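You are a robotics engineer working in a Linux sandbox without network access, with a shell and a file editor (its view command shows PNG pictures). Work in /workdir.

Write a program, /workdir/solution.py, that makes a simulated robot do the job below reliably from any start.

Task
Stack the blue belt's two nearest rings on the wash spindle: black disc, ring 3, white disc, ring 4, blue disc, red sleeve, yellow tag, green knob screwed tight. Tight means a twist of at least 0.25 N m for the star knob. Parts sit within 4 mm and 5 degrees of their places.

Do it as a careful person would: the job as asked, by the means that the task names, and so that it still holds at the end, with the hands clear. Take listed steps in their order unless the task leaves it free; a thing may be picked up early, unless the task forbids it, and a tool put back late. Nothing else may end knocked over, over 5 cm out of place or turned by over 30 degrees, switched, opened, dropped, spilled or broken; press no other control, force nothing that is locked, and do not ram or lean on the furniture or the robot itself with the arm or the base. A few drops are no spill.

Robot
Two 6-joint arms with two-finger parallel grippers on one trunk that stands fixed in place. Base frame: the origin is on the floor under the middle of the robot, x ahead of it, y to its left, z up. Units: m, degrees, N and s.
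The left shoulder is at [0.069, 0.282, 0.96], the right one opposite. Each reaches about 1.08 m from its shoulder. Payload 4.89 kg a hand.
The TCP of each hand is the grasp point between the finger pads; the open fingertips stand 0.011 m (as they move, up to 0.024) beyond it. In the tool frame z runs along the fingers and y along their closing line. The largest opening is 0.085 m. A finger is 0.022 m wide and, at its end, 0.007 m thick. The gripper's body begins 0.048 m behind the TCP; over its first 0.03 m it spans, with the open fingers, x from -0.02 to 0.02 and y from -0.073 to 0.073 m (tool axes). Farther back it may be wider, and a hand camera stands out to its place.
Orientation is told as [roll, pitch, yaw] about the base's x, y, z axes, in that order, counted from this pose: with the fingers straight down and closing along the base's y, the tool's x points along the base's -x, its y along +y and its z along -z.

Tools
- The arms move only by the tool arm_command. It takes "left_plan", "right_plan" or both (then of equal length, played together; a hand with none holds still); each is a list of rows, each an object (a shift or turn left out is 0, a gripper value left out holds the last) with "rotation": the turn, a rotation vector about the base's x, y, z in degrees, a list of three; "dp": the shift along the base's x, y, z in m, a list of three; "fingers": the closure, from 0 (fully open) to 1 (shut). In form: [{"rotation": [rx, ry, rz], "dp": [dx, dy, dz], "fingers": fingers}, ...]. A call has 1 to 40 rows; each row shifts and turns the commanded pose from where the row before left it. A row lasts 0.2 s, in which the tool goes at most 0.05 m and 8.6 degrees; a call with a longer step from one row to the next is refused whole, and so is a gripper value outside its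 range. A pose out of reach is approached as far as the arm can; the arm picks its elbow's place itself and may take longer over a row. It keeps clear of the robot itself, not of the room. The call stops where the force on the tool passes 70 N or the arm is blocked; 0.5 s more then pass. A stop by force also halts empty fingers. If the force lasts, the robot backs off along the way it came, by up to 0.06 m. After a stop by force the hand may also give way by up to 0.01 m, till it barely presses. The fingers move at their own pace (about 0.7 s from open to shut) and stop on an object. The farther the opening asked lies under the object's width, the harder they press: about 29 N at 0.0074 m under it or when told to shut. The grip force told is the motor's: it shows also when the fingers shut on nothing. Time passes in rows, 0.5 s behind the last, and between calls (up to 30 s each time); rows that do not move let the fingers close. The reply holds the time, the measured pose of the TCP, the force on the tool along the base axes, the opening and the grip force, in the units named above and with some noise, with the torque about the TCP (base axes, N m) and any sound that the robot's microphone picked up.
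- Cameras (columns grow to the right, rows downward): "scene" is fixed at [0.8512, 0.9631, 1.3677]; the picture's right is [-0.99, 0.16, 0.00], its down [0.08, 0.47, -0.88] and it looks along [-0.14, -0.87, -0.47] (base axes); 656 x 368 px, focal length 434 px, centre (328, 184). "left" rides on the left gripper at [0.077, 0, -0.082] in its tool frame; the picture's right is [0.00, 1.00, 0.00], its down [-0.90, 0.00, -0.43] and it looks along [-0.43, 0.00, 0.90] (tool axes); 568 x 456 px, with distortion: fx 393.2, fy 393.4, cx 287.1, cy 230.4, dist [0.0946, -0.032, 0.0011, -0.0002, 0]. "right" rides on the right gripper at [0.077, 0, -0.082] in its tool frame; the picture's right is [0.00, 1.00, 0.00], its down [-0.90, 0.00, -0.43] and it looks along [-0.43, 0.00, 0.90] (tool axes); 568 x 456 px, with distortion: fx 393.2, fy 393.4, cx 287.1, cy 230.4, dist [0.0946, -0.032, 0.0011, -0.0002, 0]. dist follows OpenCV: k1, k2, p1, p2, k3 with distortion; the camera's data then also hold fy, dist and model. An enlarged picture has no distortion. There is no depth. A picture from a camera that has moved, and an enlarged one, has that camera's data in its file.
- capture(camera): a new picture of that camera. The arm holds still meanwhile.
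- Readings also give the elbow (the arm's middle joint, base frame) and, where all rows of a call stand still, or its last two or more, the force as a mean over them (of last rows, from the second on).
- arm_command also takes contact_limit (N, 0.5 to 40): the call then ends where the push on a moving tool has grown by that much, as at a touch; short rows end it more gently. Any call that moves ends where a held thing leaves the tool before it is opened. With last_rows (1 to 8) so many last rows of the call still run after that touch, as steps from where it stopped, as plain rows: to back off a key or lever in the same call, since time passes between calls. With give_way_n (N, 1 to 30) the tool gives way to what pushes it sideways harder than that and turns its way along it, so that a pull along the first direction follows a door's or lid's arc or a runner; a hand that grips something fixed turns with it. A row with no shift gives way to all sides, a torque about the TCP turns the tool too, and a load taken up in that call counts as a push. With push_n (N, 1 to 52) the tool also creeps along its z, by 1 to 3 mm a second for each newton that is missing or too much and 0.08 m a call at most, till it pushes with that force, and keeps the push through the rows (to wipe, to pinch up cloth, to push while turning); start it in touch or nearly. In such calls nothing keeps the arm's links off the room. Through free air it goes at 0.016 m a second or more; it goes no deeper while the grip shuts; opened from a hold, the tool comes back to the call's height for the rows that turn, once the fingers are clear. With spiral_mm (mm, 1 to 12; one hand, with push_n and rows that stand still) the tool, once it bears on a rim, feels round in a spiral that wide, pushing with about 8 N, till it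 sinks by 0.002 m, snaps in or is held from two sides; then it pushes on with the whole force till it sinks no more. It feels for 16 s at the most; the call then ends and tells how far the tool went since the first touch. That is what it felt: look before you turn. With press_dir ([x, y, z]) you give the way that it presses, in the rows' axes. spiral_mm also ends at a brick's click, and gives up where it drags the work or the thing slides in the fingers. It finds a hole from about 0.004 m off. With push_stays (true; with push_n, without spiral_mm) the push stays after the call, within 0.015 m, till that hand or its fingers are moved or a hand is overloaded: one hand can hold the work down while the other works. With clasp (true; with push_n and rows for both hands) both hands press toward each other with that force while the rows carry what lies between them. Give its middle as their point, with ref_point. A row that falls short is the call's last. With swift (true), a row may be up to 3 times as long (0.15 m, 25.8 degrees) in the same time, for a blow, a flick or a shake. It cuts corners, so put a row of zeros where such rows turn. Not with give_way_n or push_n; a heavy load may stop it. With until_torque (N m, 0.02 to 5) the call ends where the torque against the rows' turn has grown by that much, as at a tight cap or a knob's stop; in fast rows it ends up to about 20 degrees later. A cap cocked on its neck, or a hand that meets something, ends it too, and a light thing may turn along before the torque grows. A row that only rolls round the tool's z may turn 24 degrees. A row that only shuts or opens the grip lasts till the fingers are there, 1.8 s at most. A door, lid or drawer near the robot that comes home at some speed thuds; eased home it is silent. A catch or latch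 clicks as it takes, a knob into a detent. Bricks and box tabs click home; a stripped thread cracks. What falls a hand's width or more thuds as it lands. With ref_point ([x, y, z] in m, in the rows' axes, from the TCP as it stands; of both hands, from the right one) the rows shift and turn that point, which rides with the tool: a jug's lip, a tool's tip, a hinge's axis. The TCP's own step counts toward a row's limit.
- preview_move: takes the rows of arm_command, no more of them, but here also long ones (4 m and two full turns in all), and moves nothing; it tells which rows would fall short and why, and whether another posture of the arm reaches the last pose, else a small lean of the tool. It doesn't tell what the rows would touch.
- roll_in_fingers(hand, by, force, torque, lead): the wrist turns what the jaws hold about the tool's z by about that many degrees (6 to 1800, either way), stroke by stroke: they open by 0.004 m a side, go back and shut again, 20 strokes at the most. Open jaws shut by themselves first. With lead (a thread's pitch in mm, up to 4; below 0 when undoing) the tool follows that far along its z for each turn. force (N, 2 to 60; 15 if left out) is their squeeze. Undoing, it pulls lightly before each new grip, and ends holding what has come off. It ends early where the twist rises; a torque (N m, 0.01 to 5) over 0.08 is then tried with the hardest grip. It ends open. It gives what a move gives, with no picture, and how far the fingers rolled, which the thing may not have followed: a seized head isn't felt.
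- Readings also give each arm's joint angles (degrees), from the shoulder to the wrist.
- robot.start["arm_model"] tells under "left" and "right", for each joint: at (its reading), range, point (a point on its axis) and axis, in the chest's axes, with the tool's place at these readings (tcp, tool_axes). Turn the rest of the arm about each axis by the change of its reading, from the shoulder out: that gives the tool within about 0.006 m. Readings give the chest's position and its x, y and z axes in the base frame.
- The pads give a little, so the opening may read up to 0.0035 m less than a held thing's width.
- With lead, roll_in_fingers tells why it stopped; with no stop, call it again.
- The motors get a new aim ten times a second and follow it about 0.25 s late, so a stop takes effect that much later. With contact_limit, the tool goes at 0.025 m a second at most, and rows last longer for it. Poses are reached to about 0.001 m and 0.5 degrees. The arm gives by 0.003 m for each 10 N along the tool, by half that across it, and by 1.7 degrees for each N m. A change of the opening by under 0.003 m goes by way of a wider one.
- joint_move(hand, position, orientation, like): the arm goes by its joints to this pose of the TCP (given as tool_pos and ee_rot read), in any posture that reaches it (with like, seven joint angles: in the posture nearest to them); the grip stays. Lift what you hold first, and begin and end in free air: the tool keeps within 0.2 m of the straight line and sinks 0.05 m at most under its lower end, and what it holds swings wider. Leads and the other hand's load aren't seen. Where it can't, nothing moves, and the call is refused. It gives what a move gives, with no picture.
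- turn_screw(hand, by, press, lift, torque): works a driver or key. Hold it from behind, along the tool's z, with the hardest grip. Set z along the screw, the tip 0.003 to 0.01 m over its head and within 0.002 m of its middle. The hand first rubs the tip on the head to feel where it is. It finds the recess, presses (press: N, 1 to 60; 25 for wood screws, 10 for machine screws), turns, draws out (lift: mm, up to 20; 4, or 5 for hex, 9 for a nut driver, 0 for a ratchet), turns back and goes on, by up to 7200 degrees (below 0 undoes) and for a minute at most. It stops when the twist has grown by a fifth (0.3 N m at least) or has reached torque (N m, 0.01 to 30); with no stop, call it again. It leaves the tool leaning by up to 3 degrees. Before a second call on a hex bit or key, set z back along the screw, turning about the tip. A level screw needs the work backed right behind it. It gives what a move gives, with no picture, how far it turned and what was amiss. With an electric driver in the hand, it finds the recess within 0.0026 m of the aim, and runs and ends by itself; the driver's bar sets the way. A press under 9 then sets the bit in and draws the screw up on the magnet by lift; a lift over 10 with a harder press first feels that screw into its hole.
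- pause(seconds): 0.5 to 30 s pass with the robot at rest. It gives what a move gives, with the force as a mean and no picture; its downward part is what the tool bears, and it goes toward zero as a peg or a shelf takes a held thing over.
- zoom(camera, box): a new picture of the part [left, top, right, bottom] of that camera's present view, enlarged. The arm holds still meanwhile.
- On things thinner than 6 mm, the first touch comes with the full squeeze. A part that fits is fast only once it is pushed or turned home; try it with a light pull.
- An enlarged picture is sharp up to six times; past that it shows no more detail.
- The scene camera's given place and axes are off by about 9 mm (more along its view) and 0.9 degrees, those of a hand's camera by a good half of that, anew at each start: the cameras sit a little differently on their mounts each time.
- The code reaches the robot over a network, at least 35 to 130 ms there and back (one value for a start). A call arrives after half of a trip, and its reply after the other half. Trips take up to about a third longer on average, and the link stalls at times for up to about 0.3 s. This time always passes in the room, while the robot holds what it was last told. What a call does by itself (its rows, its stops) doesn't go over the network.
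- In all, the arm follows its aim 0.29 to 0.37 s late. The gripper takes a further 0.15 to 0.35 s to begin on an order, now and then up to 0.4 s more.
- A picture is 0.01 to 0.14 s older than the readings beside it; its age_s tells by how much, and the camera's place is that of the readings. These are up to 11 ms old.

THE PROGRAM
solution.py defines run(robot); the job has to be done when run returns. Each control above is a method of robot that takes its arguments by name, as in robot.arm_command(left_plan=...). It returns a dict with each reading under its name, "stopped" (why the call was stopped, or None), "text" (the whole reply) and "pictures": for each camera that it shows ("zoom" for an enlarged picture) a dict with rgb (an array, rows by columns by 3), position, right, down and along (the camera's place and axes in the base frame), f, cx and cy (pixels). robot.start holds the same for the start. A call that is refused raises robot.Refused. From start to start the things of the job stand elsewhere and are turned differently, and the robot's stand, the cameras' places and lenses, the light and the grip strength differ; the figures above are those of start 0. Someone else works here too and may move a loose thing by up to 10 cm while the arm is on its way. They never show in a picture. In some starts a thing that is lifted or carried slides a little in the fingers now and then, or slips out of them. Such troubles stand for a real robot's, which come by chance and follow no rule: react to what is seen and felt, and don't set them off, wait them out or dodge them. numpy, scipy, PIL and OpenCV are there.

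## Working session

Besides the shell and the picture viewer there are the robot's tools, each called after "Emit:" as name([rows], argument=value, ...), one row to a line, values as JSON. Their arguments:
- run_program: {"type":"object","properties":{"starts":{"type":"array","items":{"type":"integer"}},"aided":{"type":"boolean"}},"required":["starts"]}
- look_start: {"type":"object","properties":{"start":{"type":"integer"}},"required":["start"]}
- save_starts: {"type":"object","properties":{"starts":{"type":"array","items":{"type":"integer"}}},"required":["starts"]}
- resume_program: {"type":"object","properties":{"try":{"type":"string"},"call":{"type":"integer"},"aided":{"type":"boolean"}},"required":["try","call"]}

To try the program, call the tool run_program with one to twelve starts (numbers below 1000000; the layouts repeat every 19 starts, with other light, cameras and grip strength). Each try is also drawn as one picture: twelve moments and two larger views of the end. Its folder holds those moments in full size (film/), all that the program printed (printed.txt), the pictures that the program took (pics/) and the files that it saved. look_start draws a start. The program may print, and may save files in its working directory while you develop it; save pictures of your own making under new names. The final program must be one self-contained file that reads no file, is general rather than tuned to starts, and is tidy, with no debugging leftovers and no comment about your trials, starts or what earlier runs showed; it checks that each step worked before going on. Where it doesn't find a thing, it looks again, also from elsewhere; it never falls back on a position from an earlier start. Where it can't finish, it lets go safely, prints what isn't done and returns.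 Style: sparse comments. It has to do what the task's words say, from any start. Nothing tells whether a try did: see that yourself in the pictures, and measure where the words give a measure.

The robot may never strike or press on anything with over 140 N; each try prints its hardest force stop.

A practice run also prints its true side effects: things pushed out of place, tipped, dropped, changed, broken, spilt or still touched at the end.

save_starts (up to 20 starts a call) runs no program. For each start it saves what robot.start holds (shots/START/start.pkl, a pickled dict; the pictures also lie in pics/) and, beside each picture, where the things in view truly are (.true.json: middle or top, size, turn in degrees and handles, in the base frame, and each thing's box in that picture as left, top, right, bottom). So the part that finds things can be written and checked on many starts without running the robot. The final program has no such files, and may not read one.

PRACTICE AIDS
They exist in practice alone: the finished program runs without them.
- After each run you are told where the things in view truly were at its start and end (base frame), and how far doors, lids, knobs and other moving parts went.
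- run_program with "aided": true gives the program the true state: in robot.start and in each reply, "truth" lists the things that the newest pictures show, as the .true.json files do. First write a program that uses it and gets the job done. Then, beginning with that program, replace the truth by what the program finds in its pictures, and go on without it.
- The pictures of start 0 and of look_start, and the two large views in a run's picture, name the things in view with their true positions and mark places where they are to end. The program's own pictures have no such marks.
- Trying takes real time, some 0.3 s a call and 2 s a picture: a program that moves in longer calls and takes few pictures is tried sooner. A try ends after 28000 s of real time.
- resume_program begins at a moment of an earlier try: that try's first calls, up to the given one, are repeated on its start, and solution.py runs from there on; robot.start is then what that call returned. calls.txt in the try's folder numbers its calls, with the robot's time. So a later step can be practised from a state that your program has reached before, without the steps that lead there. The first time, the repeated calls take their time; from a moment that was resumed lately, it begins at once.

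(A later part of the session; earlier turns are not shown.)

```bash
cd /workdir; cat src/c_arm.py src/d_reading.py src/e_cell.py
```

```text
class Pose:
    def __init__(self, pos, yaw, tilt):
        self.pos, self.yaw, self.tilt = np.array(pos, float), yaw, tilt
        self.rot, self.level = attitude(yaw, tilt), spin(yaw)

    def moved(self, shift):
        return Pose(self.pos + shift, self.yaw, self.tilt)

    def backed(self, back, up):
        return self.moved(self.level @ [back, 0, up])

    def at_height(self, z):
        return self.moved(UP * (z - self.pos[2]))


def viewpoint(target, distance, yaw, tilt):
    """The tool pose from which the hand's camera looks at target."""
    return Pose(target - attitude(yaw, tilt) @ (CAMERA_PLACE + distance * CAMERA_AXIS), yaw, tilt)


def grasp_pose(shape, pos, yaw, tilt):
    """The fingers' lowest edge lies on the part's axis, finger_height above its bottom."""
    edge = [-0.011 if tilt else 0, 0, fingertip(shape.width)]
    return Pose(pos + UP * shape.finger_height - attitude(yaw, tilt) @ edge, yaw, tilt)


class Arm:
    def __init__(self, robot, side):
        self.robot, self.side = robot, side
        model = robot.start["arm_model"][side]
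        points, axes = np.array(model["point"]) + robot.start["chest position"], np.array(model["axis"])
        self.base = np.r_[points[0, :2], points[1, 2]]
        self.upper, self.fore = (np.linalg.norm(np.cross(points[b] - points[a], axes[1])) for a, b in ((1, 3), (3, 4)))
        self.link = abs((points[6] - points[5]) @ axes[5])
        self.tool = abs((np.array(model["tcp"]) - model["point"][5]) @ axes[6])
        self.offset = (points[5] - self.base) @ axes[1]
        self.rest = Pose([0.35, np.sign(self.base[1]) * 0.62, 1.2], 0, 0)
        self.mount, self.calibrated = np.zeros(6), False
        self.read(robot.start)

    def read(self, reply):
        self.pos, self.force = (np.array(reply[f"{self.side}_{key}"]) for key in ("tool_pos", "force"))
        self.rot = Rotation.from_euler("xyz", reply[f"{self.side}_ee_rot"], degrees=True).as_matrix() @ FINGERS_DOWN
        self.opening = reply[f"{self.side}_opening"]
        yaw = np.degrees(np.arctan2(-self.rot[0, 1], self.rot[1, 1]))
        fingers = self.rot[:, 2] @ spin(yaw)
        self.pose = Pose(self.pos, yaw, np.degrees(np.arctan2(-fingers[0], -fingers[2])))
        return reply

    def heading(self, point):
        d = point - self.base
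        return np.degrees(np.arctan2(d[1], d[0]) - np.arcsin(np.clip(self.offset / np.hypot(*d[:2]), -1, 1)))

    def posture(self, pose):
        """The last joint's angle, the reach to spare, the yaw without a wrap, and the forearm's and wrist's joints."""
        wrist = pose.pos - self.tool * pose.rot[:, 2]
        heading = self.heading(wrist)
        out, side = spin(heading).T[:2]
        link = -unit(np.cross(pose.rot[:, 2], side))
        roll = np.degrees(np.arctan2(np.cross(link, pose.rot[:, 0]) @ pose.rot[:, 2], link @ pose.rot[:, 0]))
        knuckle = wrist + self.link * link
        end = knuckle - self.offset * side
        span = np.linalg.norm(end - self.base)
        rise = np.arctan2(end[2] - self.base[2], (end - self.base) @ out) + np.arccos(
            np.clip((self.upper ** 2 + span ** 2 - self.fore ** 2) / (2 * self.upper * span), -1, 1))
        elbow = self.base + self.upper * (np.cos(rise) * out + np.sin(rise) * UP)
        yaw = pose.yaw + 360 * round((heading - roll - pose.yaw) / 360)
        return roll, self.upper + self.fore - span, yaw, (elbow, end, knuckle, wrist)

    def reaches(self, pose):
        roll, spare, _, _ = self.posture(pose)
        return abs(roll) < 168 and 3 * MM < spare < 0.56 and pose.pos[0] > 0.3

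    def within_reach(self, pose):
        for _ in range(80):
            if self.posture(pose)[1] > 2 * MM:
                break
            pose = pose.moved(unit((self.base - pose.pos) * [1, 1, 0]) * 8 * MM)
        return pose

    def balls(self, pose, opening):
        hand = hand_balls(round(opening / MM))
        joints = self.posture(pose)[3]
        links = np.vstack([np.linspace(a, b, n) for a, b, n in zip(joints, joints[1:], (10, 4, 4))])
        return np.vstack([np.c_[pose.pos + hand[:, :3] @ pose.rot.T, hand[:, 3]],
                          np.c_[links, np.full(len(links), 0.055)]])

    def path(self, start, goal):
        """Poses along the straight way, turning so that the last joint stays within its range."""
        first, last = self.posture(start)[2], self.posture(goal)[2]
        count = int(max(np.linalg.norm(goal.pos - start.pos) / 0.04, np.hypot(last - first, goal.tilt - start.tilt) / 8))
        poses = []
        for t in np.arange(1, count + 1) / (count + 1):
            pose = self.within_reach(Pose(start.pos + t * (goal.pos - start.pos), first + t * (last - first),
                                          start.tilt + t * (goal.tilt - start.tilt)))
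            for _ in range(20):
                roll, _, yaw, _ = self.posture(pose)
                if abs(roll) < 171 and abs(yaw - pose.yaw) < 1:
                    break
                pose = Pose(pose.pos, pose.yaw + 2 * np.sign(self.heading(pose.pos) - pose.yaw), pose.tilt)
            poses.append(pose)
        return poses + [goal]

    def play(self, rows, **options):
        """Runs the rows; returns why they were stopped, or None."""
        for i in range(0, len(rows), 40):
            reply = self.read(self.robot.arm_command(**{f"{self.side}_plan": rows[i:i + 40]}, **options))
            if reply["stopped"]:
                return reply["stopped"]
        return None

    def rows(self, goals, step):
        rows, pos, rot = [], self.pos, self.rot
        for start, goal in zip([self.pose, *goals], goals):
            for pose in self.path(start, goal):
                shift, twist = pose.pos - pos, np.degrees(rotvec(pose.rot @ rot.T))
                count = int(max(np.linalg.norm(shift) / step, np.linalg.norm(twist) / 8.3)) + 1
                rows += [{"dp": (shift / count).tolist(), "rotation": (twist / count).tolist()}] * count
                pos, rot = pose.pos, pose.rot
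        return rows

    def move(self, *goals, step=0.045, tolerance=8 * MM):
        stopped = self.play(self.rows(goals, step) + [STILL])
        if stopped or np.linalg.norm(self.pos - goals[-1].pos) > tolerance:
            raise Retry(stopped or f"the {self.side} hand did not arrive")

    def settle(self, goal, tolerance=0.6 * MM):
        for _ in range(4):
            error = (self.pos - goal.pos) * [1, 1, 0.7]
            if np.linalg.norm(error) < tolerance and np.linalg.norm(rotvec(self.rot @ goal.rot.T)) < 0.007:
                break
            self.move(goal, step=0.01)

    def feel(self, goal, step, force, **options):
        """Moves until it touches something; tells whether it did."""
        return bool(self.play(self.rows([goal], step), contact_limit=force, **options))

    def set_fingers(self, opening):
        self.play([{"fingers": float(np.clip(1 - opening / FULL_OPENING, 0, 1))}])

    def holds(self, shape):
        return -4.5 * MM < self.opening - shape.width < 2.5 * MM

    def look(self):
        return View(self.robot.capture(camera=self.side)["pictures"][self.side], self)

    def look_closer(self, view, points):
        pixels = view.project(points)
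        size = np.array(view.free.shape[::-1])
        low, high = np.clip(pixels.min(0) - 12, 0, size - 60), np.clip(pixels.max(0) + 12, 60, size)
        box = [*low.astype(int).tolist(), *np.maximum(high, low + 60).astype(int).tolist()]
        return View(self.robot.zoom(camera=self.side, box=box)["pictures"]["zoom"], self)
STROKES = {
    "ring 3": [[(-0.2, 0.1), (0.02, 0), (0.17, 0.17), (0.1, 0.3), (-0.07, 0.46), (0.1, 0.6), (0.21, 0.72),
                (0.13, 0.91), (0, 1), (-0.2, 0.91)]],
    "ring 4": [[(0.04, 0), (-0.23, 0.65), (0.23, 0.64)], [(0.11, 0.29), (0.09, 1)]],
}


def find_belt(view, height):
    """The middle of the blue belt's near end, with x along the belt."""
    pixels, x, y = view.flatten(np.r_[view.pose()[0][:2] + [0.2, 0], height], 0.4, 2 * MM)
    red, green, blue = view.sample(pixels, view.rgb).astype(float).transpose(2, 0, 1)
    mask = (blue > 1.5 * red + 8) & (blue > 1.3 * green) & (view.sample(pixels, view.free) > 0)
    _, labels, stats, _ = cv2.connectedComponentsWithStats(
        cv2.morphologyEx(mask.astype(np.uint8), cv2.MORPH_CLOSE, np.ones((5, 5))))
    if len(stats) < 2:
        return None
    largest = labels == 1 + stats[1:, cv2.CC_STAT_AREA].argmax()
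    corners = cv2.boxPoints(cv2.minAreaRect(np.float32(np.c_[x[largest], y[largest]] / MM))) * MM
    short, long = sorted((corners[1] - corners[0], corners[2] - corners[1]), key=np.linalg.norm)
    if not 0.1 < np.linalg.norm(short) < 0.145 or np.linalg.norm(long) < 0.22:
        return None
    long = long * np.sign(long @ corners.mean(0))
    end = np.r_[corners.mean(0) - long / 2, height]
    if not view.sees(end[None] - 0.02 * np.r_[unit(long), 0])[0]:
        return None
    return Sight(end, spin(np.degrees(np.arctan2(long[1], long[0]))))


def unroll_wall(view, pos, other):
    """The ink on the side of a ring that faces the camera, upright, at two pixels a millimetre."""
    eye = view.pose()[0]
    facing = np.arctan2(*(eye - pos)[1::-1])
    a, z = np.meshgrid(facing + np.arange(-100, 101) / 80, np.arange(49, 2, -1) * 0.5 * MM)
    points = pos + np.dstack([RING.radius * np.cos(a), RING.radius * np.sin(a), z])
    grey = view.sample(view.project(points), view.rgb).astype(np.float32).mean(2) + 4
    ink = 1 - grey / cv2.morphologyEx(cv2.GaussianBlur(grey, (0, 0), 1), cv2.MORPH_CLOSE, np.ones((9, 9)))
    ink[~view.sees(points)] = 0
    ink[RING.hides(points.reshape(-1, 3) - other, eye - other).reshape(ink.shape)] = 0
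    return cv2.GaussianBlur(np.clip(ink, 0, 0.5), (0, 0), 1.2)


def digit_score(ink, digit):
    """How well the strokes of the digit, in any likely size and slant, match the ink."""
    ink, best = cv2.copyMakeBorder(ink, 8, 8, 0, 0, cv2.BORDER_CONSTANT), 0.0
    for height, width, slope in product((30, 34, 38, 42), (0.85, 1, 1.2), (-0.15, 0, 0.15)):
        template = np.zeros((height + 10, 36), np.uint8)
        for x, y in (np.array(stroke).T for stroke in STROKES[digit]):
            line = np.c_[18 + height * (width * x + slope * (y - 0.5)), 5 + height * y]
            cv2.polylines(template, [np.int32(line * 8)], False, 255, 2, cv2.LINE_AA, 3)
        template = cv2.GaussianBlur(np.float32(template), (0, 0), 1.5)
        best = max(best, cv2.matchTemplate(ink, template, cv2.TM_CCOEFF_NORMED).max())
    return best


def calibrate(arm, sightings, places, bench, bench_doubt):
    """Adjusts the camera's mount, the things' places and the bench's height to the sightings.

    A sighting is (view, name, height above the bench, pixel)."""
    names = sorted({name for _, name, _, _ in sightings})

    def misfit(x):
        spots = dict(zip(names, x[7:].reshape(-1, 2)))
        errors = [view.project(np.r_[spots[name], x[6] + height], x[:6]) - pixel for view, name, height, pixel in sightings]
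        return np.r_[np.ravel(errors), x[:3] / 0.04, x[3:6] / 0.08, 0.4 * (x[6] - bench) / bench_doubt]

    x = np.r_[arm.mount, bench, np.ravel([places[name][:2] for name in names])]
    for scale in (4, 0.6):
        x = least_squares(misfit, x, loss="cauchy", f_scale=scale, x_scale=MM).x
    arm.mount = x[:6]
    return {name: np.r_[xy, x[6]] for name, xy in zip(names, x[7:].reshape(-1, 2))}, np.median(abs(misfit(x)))
# The fixed machinery, in mm from the middle of the blue belt's near end: x from, x to, y from, y to, height.
END_STOP = (-14, -2, -72, 73, 96)
SENSORS = [(20, 46, 72, 85, 103), (22, 46, -75, -69, 102)]
CONVEYORS = [(-14, 900, -74, 76, 80), (68, 900, 174, 282, 74), (77, 900, 167, 282, 98), (68, 900, -220, -80, 83)]
TRAY_AND_SCALE = (-18, 900, 312, 850, 36)
BINS = (-30, 900, 830, 1200, 300)
MACHINERY = np.array([END_STOP, *SENSORS, *CONVEYORS, TRAY_AND_SCALE, BINS]) * MM


def distance_outside(*excess):
    """The distance to a box or post, from how far a point lies outside each of its bounds."""
    excess = np.array(excess)
    return np.linalg.norm(np.maximum(excess, 0), axis=0) + np.minimum(excess.max(0), 0)


class Cell:
    """What is known of the bench and of the things on it."""

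    def __init__(self):
        self.bench = USUAL_BENCH_HEIGHT
        self.belt = self.spindle = None
        self.parts, self.stacked, self.spots = {}, (), []

    def seat(self, name):
        return self.spindle.pos + UP * SEATS[name]

    def machinery_gap(self, points, tops=MACHINERY[:, 4]):
        x, y = ((points - self.belt.pos) @ self.belt.rot).T[:2, :, None]
        x0, x1, y0, y1, _ = MACHINERY.T
        return distance_outside(np.maximum(x0 - x, x - x1), np.maximum(y0 - y, y - y1),
                                points[:, 2:] - self.bench - tops).min(1)

    def spindle_gap(self, points):
        x, y, z = ((points - self.spindle.pos) @ self.spindle.rot).T
        gaps = [distance_outside(abs(x) - PLATE[0], abs(y) - PLATE[1], z - PLATE[2])]
        gaps += [distance_outside(np.hypot(x, y) - r, z - top) for r, _, top, _ in spindle_shape(self.stacked).walls]
        return np.min(gaps, axis=0)

    def parts_gap(self, points, without):
        gaps = [distance_outside(np.hypot(*(points - part.pos).T[:2]) - SHAPES[name].radius,
                                 points[:, 2] - part.pos[2] - SHAPES[name].height)
                for name, part in self.parts.items() if name != without]
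        return np.min([np.ones(len(points)), *gaps], axis=0)

    def clearance(self, balls, name=None, at_work=None):
        """The least gap round the balls. Fingers at_work may come close to the bench, the belt or the spindle."""
        points, radius = balls[:, :3], balls[:, 3]
        exempt = (radius == 0) * float(at_work is not None)
        machinery = self.machinery_gap(points)
        if at_work == "belt":
            lowered = np.where(MACHINERY[:, 4] == BELT_HEIGHT, 0, MACHINERY[:, 4])
            machinery = np.where(exempt, self.machinery_gap(points, lowered), machinery)
        gaps = [points[:, 2] - self.bench + exempt, machinery, self.parts_gap(points, name),
                self.spindle_gap(points) + exempt * (at_work == "spindle")]
        return (np.min(gaps, axis=0) - radius).min()

    def on_open_bench(self, pos):
        return self.machinery_gap(np.r_[pos[:2], self.bench][None])[0] > 0.005

    def on_belt(self, pos):
        along, across, _ = (pos - self.belt.pos) @ self.belt.rot
        return 0.02 < along < 0.55 and abs(across) < 0.06

    def front_margin(self, pos):
        """How far pos lies behind the foremost spot that is known to be on the bench."""
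        return max((pos - spot) @ self.belt.rot[:, 0] for spot in self.spots)

    def free_spots(self, name):
        """Places between known spots of the bench, the roomiest first."""
        spots = np.array([a + t * (b - a) for a, b in combinations(self.spots, 2) for t in np.linspace(0, 1, 7)])
        room = np.min([self.machinery_gap(spots), self.spindle_gap(spots), self.parts_gap(spots, name)], axis=0)
        merit = np.minimum(room, 0.09) + np.minimum([self.front_margin(spot) for spot in spots], 0.06)
        return [spots[i] for i in np.argsort(-merit) if room[i] > SHAPES[name].radius + 0.015]


def staging_pose(seated, name):
    """Beside and above the spindle's tip, where the camera sees it past the part."""
    return seated.backed(0.04 + 0.07 * min(seated.tilt, 45) / 45, SPINDLE_HEIGHT - SEATS[name] + 0.02)


def stances(cell, arm, name, pos, tilt, least_gap):
    """(merit, last joint's angle, yaw) of each way in which the arm can take or set the part at pos."""
    shape, found = SHAPES[name], []
    place = "spindle" if apart(pos, cell.spindle.pos) < MM else "belt" if cell.on_belt(pos) else "bench"
    for yaw in np.arange(-180, 180, 5 if least_gap > 0 else 2.5):
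        pose = grasp_pose(shape, pos, yaw, tilt)
        rise = SPINDLE_HEIGHT - SEATS[name] + 0.015 if place == "spindle" else 0.05
        if not (arm.reaches(pose) and arm.reaches(pose.backed(0, rise))):
            continue
        gap = cell.clearance(arm.balls(pose, shape.span), name, place)
        roll, spare, _, _ = arm.posture(pose)
        merit = np.interp(gap / MM, (-5, 2, 6, 12, 20), (-2.5, 0.5, 1.1, 1.6, 2))
        merit += 0.5 * min(spare / 0.04, 1) - 0.02 * max(abs(roll) - 155, 0)
        staging = staging_pose(pose, name)
        if place == "spindle":
            merit += 8 * min(cell.front_margin(staging.pos) - 0.05, 0)
        if gap > least_gap and (place != "spindle" or arm.reaches(staging)):
            found.append((merit, roll, yaw))
    return found


class Plan:
    """How to carry a part: to the spindle, or first to a relay spot on the bench."""

    def __init__(self, merit, arm, tilt, take_yaw, set_yaw, relay):
        self.merit, self.arm, self.tilt, self.relay = merit, arm, tilt, relay
        self.take_yaw, self.set_yaw = take_yaw, set_yaw


def plan_transfer(cell, arms, name):
    tilts = SHAPES[name].tilts

    def ways(pos):
        return {(arm, tilt): stances(cell, arm, name, pos, tilt, least_gap) for arm, tilt in product(arms, tilts)}

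    def best(takes, sets, relay=None):
        plans = (Plan(tilts[tilt] + a[0] + b[0] - 0.004 * abs(a[1] - b[1]), arm, tilt, a[2], b[2], relay)
                 for arm, tilt in takes for a, b in product(takes[arm, tilt], sets[arm, tilt]))
        return max(plans, key=lambda plan: plan.merit, default=None)

    # The models of hand and machinery are generous, so a slight overlap is a last resort, guarded by touch.
    for least_gap in (2 * MM, -4 * MM):
        takes, sets = ways(cell.parts[name].pos), ways(cell.seat(name))
        if plan := best(takes, sets):
            return plan
        if any(takes.values()) and any(sets.values()):
            for spot in cell.free_spots(name)[:30]:
                between = ways(spot)
                if best(between, sets) and (plan := best(takes, between, spot)):
                    return plan
    raise GiveUp(f"no hand can bring the {name} to the spindle")
```

```bash
cd /workdir; cat src/f_survey.py; cat dev/hook.py dev/x2.py
```

```text
SPINDLE = "spindle"
BENCH_VIEWS = [(0.6, 0.42), (0.6, 0.16), (0.6, -0.1), (0.6, -0.36), (0.75, -0.23), (0.5, -0.23), (0.75, 0.03),
               (0.5, 0.03), (0.75, 0.29), (0.5, 0.29), (0.6, 0.62), (0.6, -0.56)]
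BELT_VIEWS = [(0.8, -0.27), (0.92, -0.27), (0.7, -0.27), (0.8, -0.1), (0.8, -0.44), (0.8, 0.1)]
# Swing from the arm's heading, tilt, distance, and how far the aim lies back and aside.
CALIBRATION_VIEWS = [(-135, 50, 0.32, 0.03, 0.09), (-120, 45, 0.31, 0.03, -0.09), (-70, -15, 0.36, 0, 0),
                     (0, 25, 0.45, 0.04, 0.12), (0, 25, 0.3, 0.03, -0.08), (70, -15, 0.36, 0, 0),
                     (120, 45, 0.31, 0.03, 0.09), (135, 50, 0.32, 0.03, -0.09)]


class Scout:
    """Moves one arm at a time and keeps the cell's model up to date."""

    def __init__(self, robot):
        self.robot, self.cell = robot, Cell()
        self.arms = [Arm(robot, side) for side in ("left", "right")]

    @property
    def safe_height(self):
        return self.cell.bench + SPINDLE_HEIGHT + 0.055

    def travel(self, arm, goal, tolerance=8 * MM):
        """Goes up, across above everything, and down, once the other arm has made room."""
        for other in self.arms:
            if other is not arm and apart(other.pos, other.rest.pos) > 0.03:
                self.fly(other, other.rest)
        self.fly(arm, goal, tolerance)

    def fly(self, arm, goal, tolerance=0.03):
        up, over = (arm.within_reach(pose.at_height(max(self.safe_height, pose.pos[2]))) for pose in (arm.pose, goal))
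        arm.move(up, over, goal, tolerance=tolerance)

    def nearest_arm(self, point):
        return min(self.arms, key=lambda arm: apart(arm.base, point))

    def look_at(self, target, distance=0.47, yaw=0, tilt=15, arm=None):
        arm = arm or self.nearest_arm(target)
        self.travel(arm, arm.within_reach(viewpoint(target, distance, yaw, tilt)), tolerance=np.inf)
        return arm.look()

    def shape(self, name):
        return spindle_shape(self.cell.stacked) if name == SPINDLE else SHAPES[name]

    def survey(self):
        cell = self.cell
        for arm in self.arms:
            arm.set_fingers(FULL_OPENING)
        self.survey_belt()
        found = self.survey_bench([SPINDLE, *BENCH_PARTS])
        for arm in self.arms:
            self.calibrate_camera(arm, found)
        cell.spindle = found.pop(SPINDLE)
        cell.parts = found
        cell.spots = [sight.pos for sight in (cell.spindle, *found.values())]
        self.survey_rings()

    def survey_belt(self):
        height = self.cell.bench + BELT_HEIGHT
        for x, y in BELT_VIEWS:
            self.cell.belt = find_belt(self.look_at(np.array([x, y, height]), 0.44, 0, -5), height)
            if self.cell.belt:
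                return
        raise GiveUp("the blue belt was not found")

    def survey_bench(self, names):
        found = {}
        for x, y in BENCH_VIEWS:
            target = np.array([x, y, self.cell.bench])
            view = self.look_at(target)
            for name in names:
                shape = self.shape(name)
                for sight in find(view, shape, target, 0.3):
                    sight.support *= view.covers(shape, sight.pos)
                    best = found[name].support if name in found else 0.4
                    if sight.support > best and self.cell.on_open_bench(sight.pos):
                        found[name] = sight
            if len(found) == len(names) and min(sight.support for sight in found.values()) > 0.5:
                break
        missing = [name for name in names if name not in found]
        if missing:
            raise GiveUp(f"not found on the bench: {', '.join(missing)}")
        return found

    def calibrate_camera(self, arm, found):
        """Looks at the same things from all round to learn how the camera sits on the hand."""
        for count in (2, 3, 4):
            nearest = sorted(found.values(), key=lambda sight: apart(sight.pos, arm.base))[:count]
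            target = np.mean([sight.pos for sight in nearest], axis=0) + 0.02 * UP
            views = []
            for swing, tilt, distance, back, aside in CALIBRATION_VIEWS:
                yaw = arm.heading(target) + swing
                views.append(self.look_at(target + spin(yaw) @ [back, aside, 0], distance, yaw, tilt, arm))
            for reach in (0.03, 0.006):
                sightings = [item for view in views for name in found for item in self.sightings(view, name, found, reach)]
                names = [name for _, name, _, _ in sightings]
                sightings = [item for item in sightings if names.count(item[1]) > 1]
                if len(sightings) < 10:
                    break
                doubt = MM if any(other.calibrated for other in self.arms if other is not arm) else 0.02
                places, error = calibrate(arm, sightings, {name: found[name].pos for name in found}, self.cell.bench, doubt)
                for name, pos in places.items():
                    found[name].pos, self.cell.bench = pos, pos[2]
                for sight in found.values():
                    sight.pos[2] = self.cell.bench
                arm.calibrated = error < 0.8
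            if arm.calibrated:
                return
            found.update(self.survey_bench(list(found)))
        raise GiveUp(f"the {arm.side} camera could not be calibrated")

    def sightings(self, view, name, found, reach):
        shape, known = self.shape(name), found[name]
        if view.covers(shape, known.pos) < 0.8:
            return []
        for sight in find(view, shape, known.pos, reach, yaws_near(known.rot, 4)):
            known.rot = sight.rot
            heights = (PLATE[2], SPINDLE_HEIGHT) if shape.plate else (shape.height,)
            return [(view, name, h, view.project(sight.pos + h * UP)) for h in heights]
        return []

    def survey_rings(self):
        cell = self.cell
        height = cell.bench + BELT_HEIGHT
        for along, yaw in ((0.12, 0), (0.2, 35), (0.2, -35), (0.3, 0)):
            target = np.r_[(cell.belt.pos + along * cell.belt.rot[:, 0])[:2], height]
            view = self.look_at(target, 0.4, yaw, 0)
            cell.belt = find_belt(view, height) or cell.belt
            rings = [ring for ring in find(view, RING, target, 0.3) if cell.on_belt(ring.pos)]
            rings = sorted(rings, key=lambda ring: ring.pos @ cell.belt.rot[:, 0])[:2]
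            if len(rings) == 2 and apart(rings[0].pos, rings[1].pos) > 0.075:
                cell.parts.update(zip(RINGS, self.in_numbered_order(rings)))
                return
        raise GiveUp("two rings were not found on the blue belt")

    def in_numbered_order(self, rings):
        """Reads the numbers on the rings' sides; one of them settles both."""
        for yaw, index in product((0, 55, -55, 100, -100), (0, 1)):
            ring, other = rings[index], rings[1 - index]
            view = self.look_at(ring.pos, 0.33, yaw, -12)
            view = view.arm.look_closer(view, ring.pos + RING.hull())
            sight = fit(view, RING, ring.pos, ring.rot, (3, 3, 0.5, 0, 0, 0), widths=(10, 6, 4, 3))
            scores = [digit_score(unroll_wall(view, sight.pos, other.pos), name) for name in RINGS]
            if max(scores) > 0.78 and max(scores) - min(scores) > 0.1:
                return (ring, other) if scores[0] > scores[1] else (other, ring)
        print("The rings' numbers could not be read; they are taken in their order on the belt.")
        return rings

    def refresh(self, view, target, wanted):
        """Notes the things that have moved. Tells whether the wanted one is seen and whether any has moved."""
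        seen, moved = False, False
        for name, known in [(SPINDLE, self.cell.spindle), *self.cell.parts.items()]:
            sight = self.search_view(view, name, known, target, np.inf if name == wanted else 0.13)
            if sight and np.linalg.norm(sight.pos - known.pos) > 5 * MM:
                if view.covers(self.shape(name), sight.pos) < 0.6:
                    continue
                known.pos, known.rot, moved = sight.pos, sight.rot, True
            seen |= bool(sight) and name == wanted
        return seen, moved

    def search_view(self, view, name, known, target, reach):
        """The best match for a thing round target and within reach of its known place, or None."""
        cell, shape = self.cell, self.shape(name)
        in_place = find_again(view, shape, known)
        if (in_place and in_place.support > 0.6) or apart(known.pos, target) > reach + 0.25:
            return in_place
        sights = [sight for sight in find(view, shape, np.r_[target[:2], cell.bench], 0.22)
                  if cell.on_open_bench(sight.pos)]
        if name in RINGS:
            sights += [sight for sight in find(view, shape, np.r_[target[:2], cell.belt.pos[2]], 0.22)
                       if cell.on_belt(sight.pos) and (sight.pos - known.pos) @ cell.belt.rot[:, 0] < 0.12]
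        others = [part.pos for other, part in cell.parts.items() if other != name and SHAPES[other] is shape]
        others += [] if name == SPINDLE else [cell.spindle.pos]
        sights = [sight for sight in sights
                  if apart(sight.pos, known.pos) < reach and all(apart(sight.pos, pos) > 0.04 for pos in others)]
        return max(filter(None, [in_place, *sights]), key=lambda sight: sight.support, default=None)

    def locate(self, name, near=None):
        """Looks for a thing round where it was last seen, then all over the bench."""
        cell = self.cell
        last = (cell.spindle if name == SPINDLE else cell.parts[name]).pos
        views = [(spot, 0.4, self.nearest_arm(spot).heading(spot) + swing) for swing in (0, 70, -70)
                 for spot in (near, last) if spot is not None]
        views += [(np.array([x, y, cell.bench]), 0.47, 0) for x, y in BENCH_VIEWS + BELT_VIEWS[:2]]
        for target, distance, yaw in views:
            if self.refresh(self.look_at(target, distance, yaw), target, name)[0]:
                return
        raise GiveUp(f"the {name} was not found again")


# ---- dev hook
import pickle, time as _time
TN={'black disc':'black disc','white disc':'white disc','blue disc':'blue disc','red sleeve':'red sleeve','yellow tag':'yellow lot tag','green knob':'star knob','spindle':'wash spindle','ring 3':'steel ring','ring 4':'steel ring'}
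class DEV: truth=[]; views=[]; t=0; calls=0; tag=''; verbose=True
_print=print
def log(*a):
    with open('log.txt','a') as f: _print('[%d %.0f]'%(DEV.calls,DEV.t),*a,file=f)
def print(*a):
    log('>>',*a); _print(DEV.calls,' '.join(map(str,a))[:110])
def mm(v): return (np.array(v)*1e3).round(1).tolist()
def terr(name,pos,rot=np.eye(3)):
    h=.149 if name=='spindle' else SHAPES[name].height
    c=pos+rot[:,2]*h/2
    xs=[x for x in DEV.truth if x['name']==TN[name]]
    if not xs: return 'n/a'
    x=min(xs,key=lambda x:np.linalg.norm(c-x['centre'])); return 'err %s tilt %s'%(mm(c-x['centre']),x.get('tilt'))
class Spy:
    def __init__(s,r): s._r=r; s.start=r.start; s.Refused=r.Refused; DEV.truth=r.start.get('truth',[])
    def __getattr__(s,k):
        f=getattr(s._r,k)
        def g(**kw):
            r=f(**kw); DEV.calls+=1; DEV.t=r.get('time',DEV.t)
            if r.get('truth') and k in('capture',): DEV.truth=r['truth']
            ex=[x[:160] for x in r['text'].split('\n') if x.startswith(('sound','heard','microphone')) or 'thud' in x or 'out of reach' in x or 'click' in x]
            if r.get('stopped') and 'as much as was asked' not in r['stopped'] and 'spiral_mm' not in kw or ex: log('  !',k,r.get('stopped'),ex)
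            if k=='roll_in_fingers': log('  roll',kw,r['stopped'],[x for x in r['text'].split('\n') if not x.startswith(('left_','right_','chest','time'))],[r[kw['hand']+q] for q in('_tool_pos','_opening','_force')])
            return r
        return g
_vi=View.__init__
def _view_init(s,pic,arm):
    _vi(s,pic,arm); DEV.views.append(dict(call=DEV.calls,tag=DEV.tag,side=arm.side,pic={k:v for k,v in pic.items() if k!='rgb'},jpg=cv2.imencode('.png',pic['rgb'])[1],pos=arm.pos,rot=arm.rot,opening=arm.opening,mount=arm.mount.copy(),cal=arm.calibrated,truth=DEV.truth))
View.__init__=_view_init
_cal=calibrate
def calibrate(arm,sightings,*a):
    places,e=_cal(arm,sightings,*a); log('cal',arm.side,len(sightings),'res %.2f'%e,mm(arm.mount),'bench %.4f'%list(places.values())[0][2]); return places,e
def dump(extra=None): pickle.dump((DEV.views,extra),open('data.pkl','wb'))

def wrap(cls,name,before=None,after=None):
    f=getattr(cls,name)
    def g(s,*a,**k):
        if before: before(s,*a,**k)
        r=f(s,*a,**k)
        if after: after(s,r,*a,**k)
        return r
    setattr(cls,name,g)
def tag(t): DEV.tag=t
wrap(Job,'take',lambda s,p,n:(tag('take '+n),log('TAKE',n,p.arm.side,p.tilt,p.take_yaw,p.set_yaw,'relay',p.relay)),lambda s,r,p,n:log('  took',r,terr(n,s.cell.parts[n].pos),p.arm.opening,p.arm.force.tolist()))
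wrap(Job,'set_on_spindle',lambda s,p:tag('stage '+s.load.name))
wrap(Job,'set_down',lambda s,p,y:(tag('down '+s.load.name),log('SET DOWN',p.round(3))))
wrap(Job,'release',None,lambda s,r:tag('confirm '+DEV.tag.split(' ',1)[1]))
wrap(Job,'screw',lambda s:tag('screw green knob'))
DEV.sup=0
wrap(Job,'rise_on_spindle',lambda *a:setattr(DEV,'sup',0),lambda s,r,n,*a:log('  on spindle',n,None if r is None else round(r*1e3,1),'sup %.2f'%DEV.sup,terr(n,s.cell.seat(n))))
wrap(Job,'recover',lambda s,n:tag('recover '+n))
wrap(Job,'measure_spindle',None,lambda s,r,v:(log('  spindle %.2f'%s.cell.spindle.support,mm(s.cell.spindle.pos),terr('spindle',s.cell.spindle.pos)),tag('hover '+s.load.name)))
wrap(Load,'measure',lambda s,v:setattr(s,'_p',s.pos),lambda s,r,v:log('  load sup %.2f'%r.support,'shift',mm((s.pos-s._p)@s.arm.rot.T@s.arm.pose.level),'y %.1f'%(s.pos[1]*1e3),'tilt %.1f'%s.pose_for(np.zeros(3),0).tilt,terr(s.name,r.pos,r.rot)))
_fit=fit
def fit(*a,**k):
    r=_fit(*a,**k); DEV.sup=max(DEV.sup,r.support); return r
def _feel(s,r,goal,step,force,**k):
    j=DEV.job
    if r and j.load: p=j.load.sight.pos; log('  touch h %.1f'%((p[2]-j.cell.bench)*1e3),'off',mm((p-j.cell.spindle.pos)[:2]),'F',s.force.tolist(),'lim',force)
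    elif r: log('  touch empty',s.pos,s.force)
wrap(Arm,'feel',None,_feel)
wrap(Arm,'play',None,lambda s,r,rows,**k:'spiral_mm' in k and log('  spiral h %.1f'%(DEV.job.load_height()*1e3),'off',mm((DEV.job.load.sight.pos-DEV.job.cell.spindle.pos)[:2]),r))
wrap(Job,'__init__',None,lambda s,r,rb:setattr(DEV,'job',s))
wrap(Scout,'in_numbered_order',lambda s,r:tag('digit'),lambda s,r,rs:log('rings',[mm(x.pos) for x in r],'belt',mm(s.cell.belt.pos)))
def _before(s,*a): DEV.was={n:p.pos for n,p in [('spindle',s.cell.spindle),*s.cell.parts.items()]}
wrap(Scout,'refresh',_before,lambda s,r,*a:r[1] and log('  MOVED',{n:(mm(p.pos-DEV.was[n]),terr(n,p.pos)) for n,p in [('spindle',s.cell.spindle),*s.cell.parts.items()] if p.pos is not DEV.was[n]}))
_run=run
def run(robot):
    try: _run(Spy(robot))
    finally:
        c=DEV.job.cell; dump(dict(belt=c.belt and c.belt.pos,bench=c.bench,spindle=c.spindle and (c.spindle.pos,c.spindle.rot)))
```

```bash
cd /workdir; cat src/g_job.py
```

```text
TIGHT_TORQUE = 0.4
THREAD_PITCH = 1.5
THREAD_START = 143 * MM


class Load:
    """A part in the fingers, in the tool's axes."""

    def __init__(self, arm, name, sight):
        self.arm, self.name, self.shape = arm, name, SHAPES[name]
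        self.origin, self.origin_yaw = sight.pos, arm.pose.yaw
        self.note(sight)

    def note(self, sight):
        self.pos, self.rot = (sight.pos - self.arm.pos) @ self.arm.rot, self.arm.rot.T @ sight.rot

    @property
    def sight(self):
        return Sight(self.arm.pos + self.arm.rot @ self.pos, self.arm.rot @ self.rot)

    def pose_for(self, pos, yaw):
        """The tool pose that holds the part upright at pos."""
        tilt = np.degrees(np.arctan2(self.rot[0, 2], -self.rot[2, 2]))
        return Pose(pos - attitude(yaw, tilt) @ self.pos, yaw, tilt)

    def balls(self, pose):
        hull = pose.pos + (self.pos + self.shape.hull() @ self.rot.T) @ pose.rot.T
        return np.vstack([self.arm.balls(pose, self.shape.width), np.c_[hull, np.zeros(len(hull))]])

    def check(self):
        if not self.arm.holds(self.shape):
            raise Retry(f"the {self.name} left the fingers")

    def measure(self, view):
        """Finds how the part sits in the fingers now."""
        self.check()
        known, level = self.sight, self.arm.pose.level
        sights = []
        for sink in np.arange(0, 17, 2) * MM:
            sunk = known.pos - sink * UP
            sights += [fit(view, self.shape, pos, known.rot, (3, 2, 2, 0.1, 1, 0), level, (4, 3, 2, 2, 1.5))
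                       for pos in (sunk, scan(view, self.shape, sunk, 0.012)[0][1])]
            best = max(sights, key=lambda s: s.support - 0.01 * abs(s.pos[2] - known.pos[2]) / MM)
            if best.support > 0.8:
                break
        if best.support < 0.35:
            raise Retry(f"the {self.name} is not seen in the fingers")
        self.note(best)
        view.mask(best.pos + self.shape.hull() @ best.rot.T, 3)
        return best


class Job(Scout):
    def __init__(self, robot):
        super().__init__(robot)
        self.load, self.tight = None, False

    def stack(self, name):
        troubled = False
        for _ in range(12):
            try:
                if troubled:
                    self.recover(name)
                    troubled = False
                if name not in self.cell.stacked:
                    self.transfer(name)
                if name in self.cell.stacked:
                    return
            except Retry as trouble:
                print(f"Trying again: {trouble}.")
                troubled = True
        raise GiveUp(f"the {name} could not be set on the spindle")

    def transfer(self, name):
        plan = plan_transfer(self.cell, self.arms, name)
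        if not self.take(plan, name):
            return
        if plan.relay is None:
            self.set_on_spindle(plan.set_yaw)
        else:
            self.set_down(plan.relay, plan.set_yaw)

    def take(self, plan, name):
        """Grips the part. Returns False if things have moved, so that the plan is out of date."""
        arm, shape, part = plan.arm, SHAPES[name], self.cell.parts[name]
        grasp = grasp_pose(shape, part.pos, plan.take_yaw, plan.tilt)
        self.travel(arm, arm.within_reach(grasp.at_height(self.safe_height)))
        arm.set_fingers(shape.span)
        seen, moved = self.refresh(arm.look(), part.pos, name)
        if moved:
            return False
        if not seen:
            raise Retry(f"the {name} is not where it was")
        if arm.feel(grasp.backed(0, shape.height - shape.finger_height + 0.015), 5 * MM, 6):
            raise Retry(f"the hand touched something on its way to the {name}")
        sight = find_again(arm.look(), shape, part)
        if not sight:
            raise Retry(f"the {name} is not where it was")
        part.pos = sight.pos
        grasp = grasp_pose(shape, part.pos, plan.take_yaw, plan.tilt)
        arm.settle(grasp.at_height(arm.pos[2]), MM)
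        if arm.feel(grasp, 2.5 * MM, 6):
            raise Retry(f"the hand touched something beside the {name}")
        arm.settle(grasp, 0.8 * MM)
        arm.set_fingers(0)
        self.load = Load(arm, name, part)
        self.load.pos[1] = 0
        self.load.check()
        return True

    def carry(self, goal):
        """Carries the load no higher than it must be."""
        cell, load, arm = self.cell, self.load, self.load.arm
        start = arm.pose
        for height in np.arange(start.pos[2] + 0.035, max(self.safe_height, start.pos[2]) + 0.04, 0.015):
            up, over = (arm.within_reach(pose.at_height(height)) for pose in (start, goal))
            balls = np.vstack([load.balls(pose) for pose in (up, *arm.path(up, over))])
            if cell.clearance(balls, load.name) > 0.015 and (cell.spindle_gap(balls[:, :3]) - balls[:, 3]).min() > 0.04:
                break
        if arm.feel(start.backed(0, 0.025), 5 * MM, 15):
            raise Retry(f"the {load.name} did not come free")
        load.check()
        arm.move(up, over, goal, step=0.03)
        load.check()

    def set_down(self, pos, yaw):
        load, arm = self.load, self.load.arm
        self.carry(load.pose_for(pos + 0.035 * UP, yaw))
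        with suppress(Retry):
            load.measure(arm.look())
        load.check()
        if not arm.feel(load.pose_for(pos + 6 * MM * UP, yaw), 4 * MM, 5):
            arm.feel(load.pose_for(pos - 0.012 * UP, yaw), 1.5 * MM, 4)
        self.cell.parts[load.name].pos = np.r_[load.sight.pos[:2], pos[2]]
        self.release()

    def release(self):
        arm = self.load.arm
        arm.set_fingers(self.load.shape.span)
        self.load = None
        self.withdraw(arm)

    def withdraw(self, arm):
        """Rises by feel until the hand is above the machinery."""
        height = max(arm.pos[2] + 0.025, self.cell.bench + 0.12)
        if arm.feel(arm.pose.at_height(height), 5 * MM, 15, give_way_n=3):
            raise Retry(f"the {arm.side} hand is caught")
        arm.move(arm.within_reach(arm.pose.at_height(max(arm.pos[2], self.safe_height))), tolerance=0.02)

    def set_on_spindle(self, yaw):
        cell, load, arm = self.cell, self.load, self.load.arm
        name = load.name
        staging = staging_pose(load.pose_for(cell.seat(name), yaw), name)
        self.carry(staging)
        view = arm.look()
        load.measure(view)
        self.measure_spindle(view)
        above = cell.spindle.pos + (SPINDLE_HEIGHT + 8 * MM) * UP
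        hover = load.pose_for(above, yaw)
        arm.move(hover.backed(0, 0.012), hover, step=0.025)
        load.measure(arm.look())
        arm.settle(load.pose_for(above, yaw))
        self.lower(yaw)
        if name == KNOB:
            self.screw()
        self.release()
        self.fly(arm, arm.within_reach(staging.backed(0, 0.02)))
        if not self.is_seated(name, arm.look()):
            raise Retry(f"the {name} is not seen in its place")

    def measure_spindle(self, view):
        known = self.cell.spindle
        sight = self.search_view(view, SPINDLE, known, known.pos, 0.13)
        if not sight or apart(sight.pos, known.pos) > 0.015:
            raise Retry("the spindle is not where it was")
        self.cell.spindle = sight

    def load_height(self):
        return self.load.sight.pos[2] - self.cell.bench

    def lower(self, yaw):
        """Lowers the load until it bears on its seat. Where it catches, the hand feels round for the way on."""
        load, arm = self.load, self.load.arm
        seat = THREAD_START if load.name == KNOB else SEATS[load.name]
        for _ in range(5):
            self.descend(seat)
            if self.load_height() > seat + 1.5 * MM:
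                arm.play([STILL] * 3, push_n=8, spiral_mm=5, press_dir=[0, 0, -1])
            load.check()
            if self.load_height() > seat + 3 * MM:
                load.measure(arm.look())
            if self.load_height() < seat + (7 if load.name in RINGS else 4) * MM:
                return
            centred = self.cell.spindle.pos + (self.load_height() + 3 * MM) * UP
            arm.feel(load.pose_for(centred, yaw), MM, 8, give_way_n=2)
        raise Retry(f"the {load.name} would not go down the spindle")

    def descend(self, seat):
        """Goes down to the first touch: gently over the shaft's shoulder and on to the seat, briskly between."""
        arm = self.load.arm
        for level, step, force in ((max(SHOULDER_HEIGHT - 8 * MM, seat + 8 * MM), 2 * MM, 4),
                                   (seat + 8 * MM, 4 * MM, 10), (seat - 0.015, 1.5 * MM, 6)):
            drop = self.load_height() - level
            if drop > 3 * MM and arm.feel(arm.pose.backed(0, -drop), step, force, give_way_n=2):
                return self.load.check()
        raise Retry(f"the {self.load.name} met no seat")

    def rise_on_spindle(self, name, view, guesses=(0,)):
        """How far the part lies above its seat, or None if it is not seen there."""
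        seat, shape = self.cell.seat(name), SHAPES[name]
        if name != KNOB:
            view = view.arm.look_closer(view, seat + shape.hull())
            view.mask(seat + np.vstack([circle(8 * MM, z, 12)[0] for z in (shape.height, SPINDLE_HEIGHT - SEATS[name])]), 1)
        sight = max((fit(view, shape, seat + guess * UP, np.eye(3), (1, 1, 4, 0, 0, 0), widths=widths)
                     for guess in guesses for widths in ((12, 8, 5, 3, 2, 1.5), (6, 4, 3, 2, 1.5))),
                    key=lambda s: s.support)
        return sight.pos[2] - seat[2] if sight.support > 0.45 else None

    def screw(self):
        """Turns the knob down until it is tight, checking by sight that it follows the thread."""
        load, arm = self.load, self.load.arm
        seated_grip = arm.pos[2] - (self.load_height() - SEATS[KNOB])
        for _ in range(7):
            reply = arm.read(self.robot.roll_in_fingers(hand=arm.side, by=1440, force=15, torque=TIGHT_TORQUE,
                                                        lead=THREAD_PITCH))
            resisted = "torque" in (reply["stopped"] or "")
            rise = self.rise_on_spindle(KNOB, arm.look(), np.arange(0, 13, 3) * MM)
            if resisted:
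                self.tight = rise is None or rise < 2.5 * MM
                break
            if rise is not None:
                arm.move(arm.pose.at_height(seated_grip + rise), step=2 * MM)
        if not self.tight:
            for _ in range(4):
                arm.read(self.robot.roll_in_fingers(hand=arm.side, by=-1440, force=25, lead=-THREAD_PITCH))
                if arm.holds(load.shape):
                    break
            raise Retry("the knob did not run down its thread")

    def is_seated(self, name, view):
        rise = self.rise_on_spindle(name, view)
        if rise is None or not -7 * MM < rise < 3.5 * MM or (name == KNOB and not self.tight):
            return False
        del self.cell.parts[name]
        self.cell.stacked += (name,)
        return True

    def let_go(self):
        """Puts back what is still held, unless it is stuck on the shaft, and lifts the open hands."""
        load = self.load
        if load and load.arm.holds(load.shape):
            arm, rise = load.arm, SPINDLE_HEIGHT + 0.01 - self.load_height()
            on_shaft = apart(load.sight.pos, self.cell.spindle.pos) < 0.03 and rise > 0
            if on_shaft and arm.feel(arm.pose.backed(0, rise), 3 * MM, 12, give_way_n=2):
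                self.release()
            else:
                self.set_down(load.origin, load.origin_yaw)
        self.load = None
        for arm in self.arms:
            if arm.pos[2] < self.safe_height - 0.01:
                self.withdraw(arm)
            arm.set_fingers(FULL_OPENING)

    def recover(self, name):
        cell, load = self.cell, self.load
        lost_at = np.r_[load.sight.pos[:2], cell.bench] if load and not load.arm.holds(load.shape) else None
        self.let_go()
        self.locate(SPINDLE)
        if not self.is_seated(name, self.look_at(cell.seat(name), 0.33, 0, -12)):
            self.locate(name, lost_at)

    def park(self):
        for arm in sorted(self.arms, key=lambda arm: arm.pos[2]):
            self.fly(arm, arm.rest)


def run(robot):
    job = Job(robot)
    try:
        for _ in range(2):
            with suppress(Retry):
                job.survey()
                break
        else:
            raise GiveUp("the hands were stopped while looking round")
        for name in SHAPES:
            job.stack(name)
    except (GiveUp, Retry, robot.Refused) as trouble:
        print(f"Stopped: {trouble}.")
    for step in (job.let_go, job.park):
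        try:
            step()
        except (Retry, robot.Refused) as trouble:
            print(f"While clearing the hands: {trouble}.")
    missing = [name for name in SHAPES if name not in job.cell.stacked]
    print(f"Not done: {', '.join(missing)}." if missing else "All parts are stacked and the knob is tight.")
```

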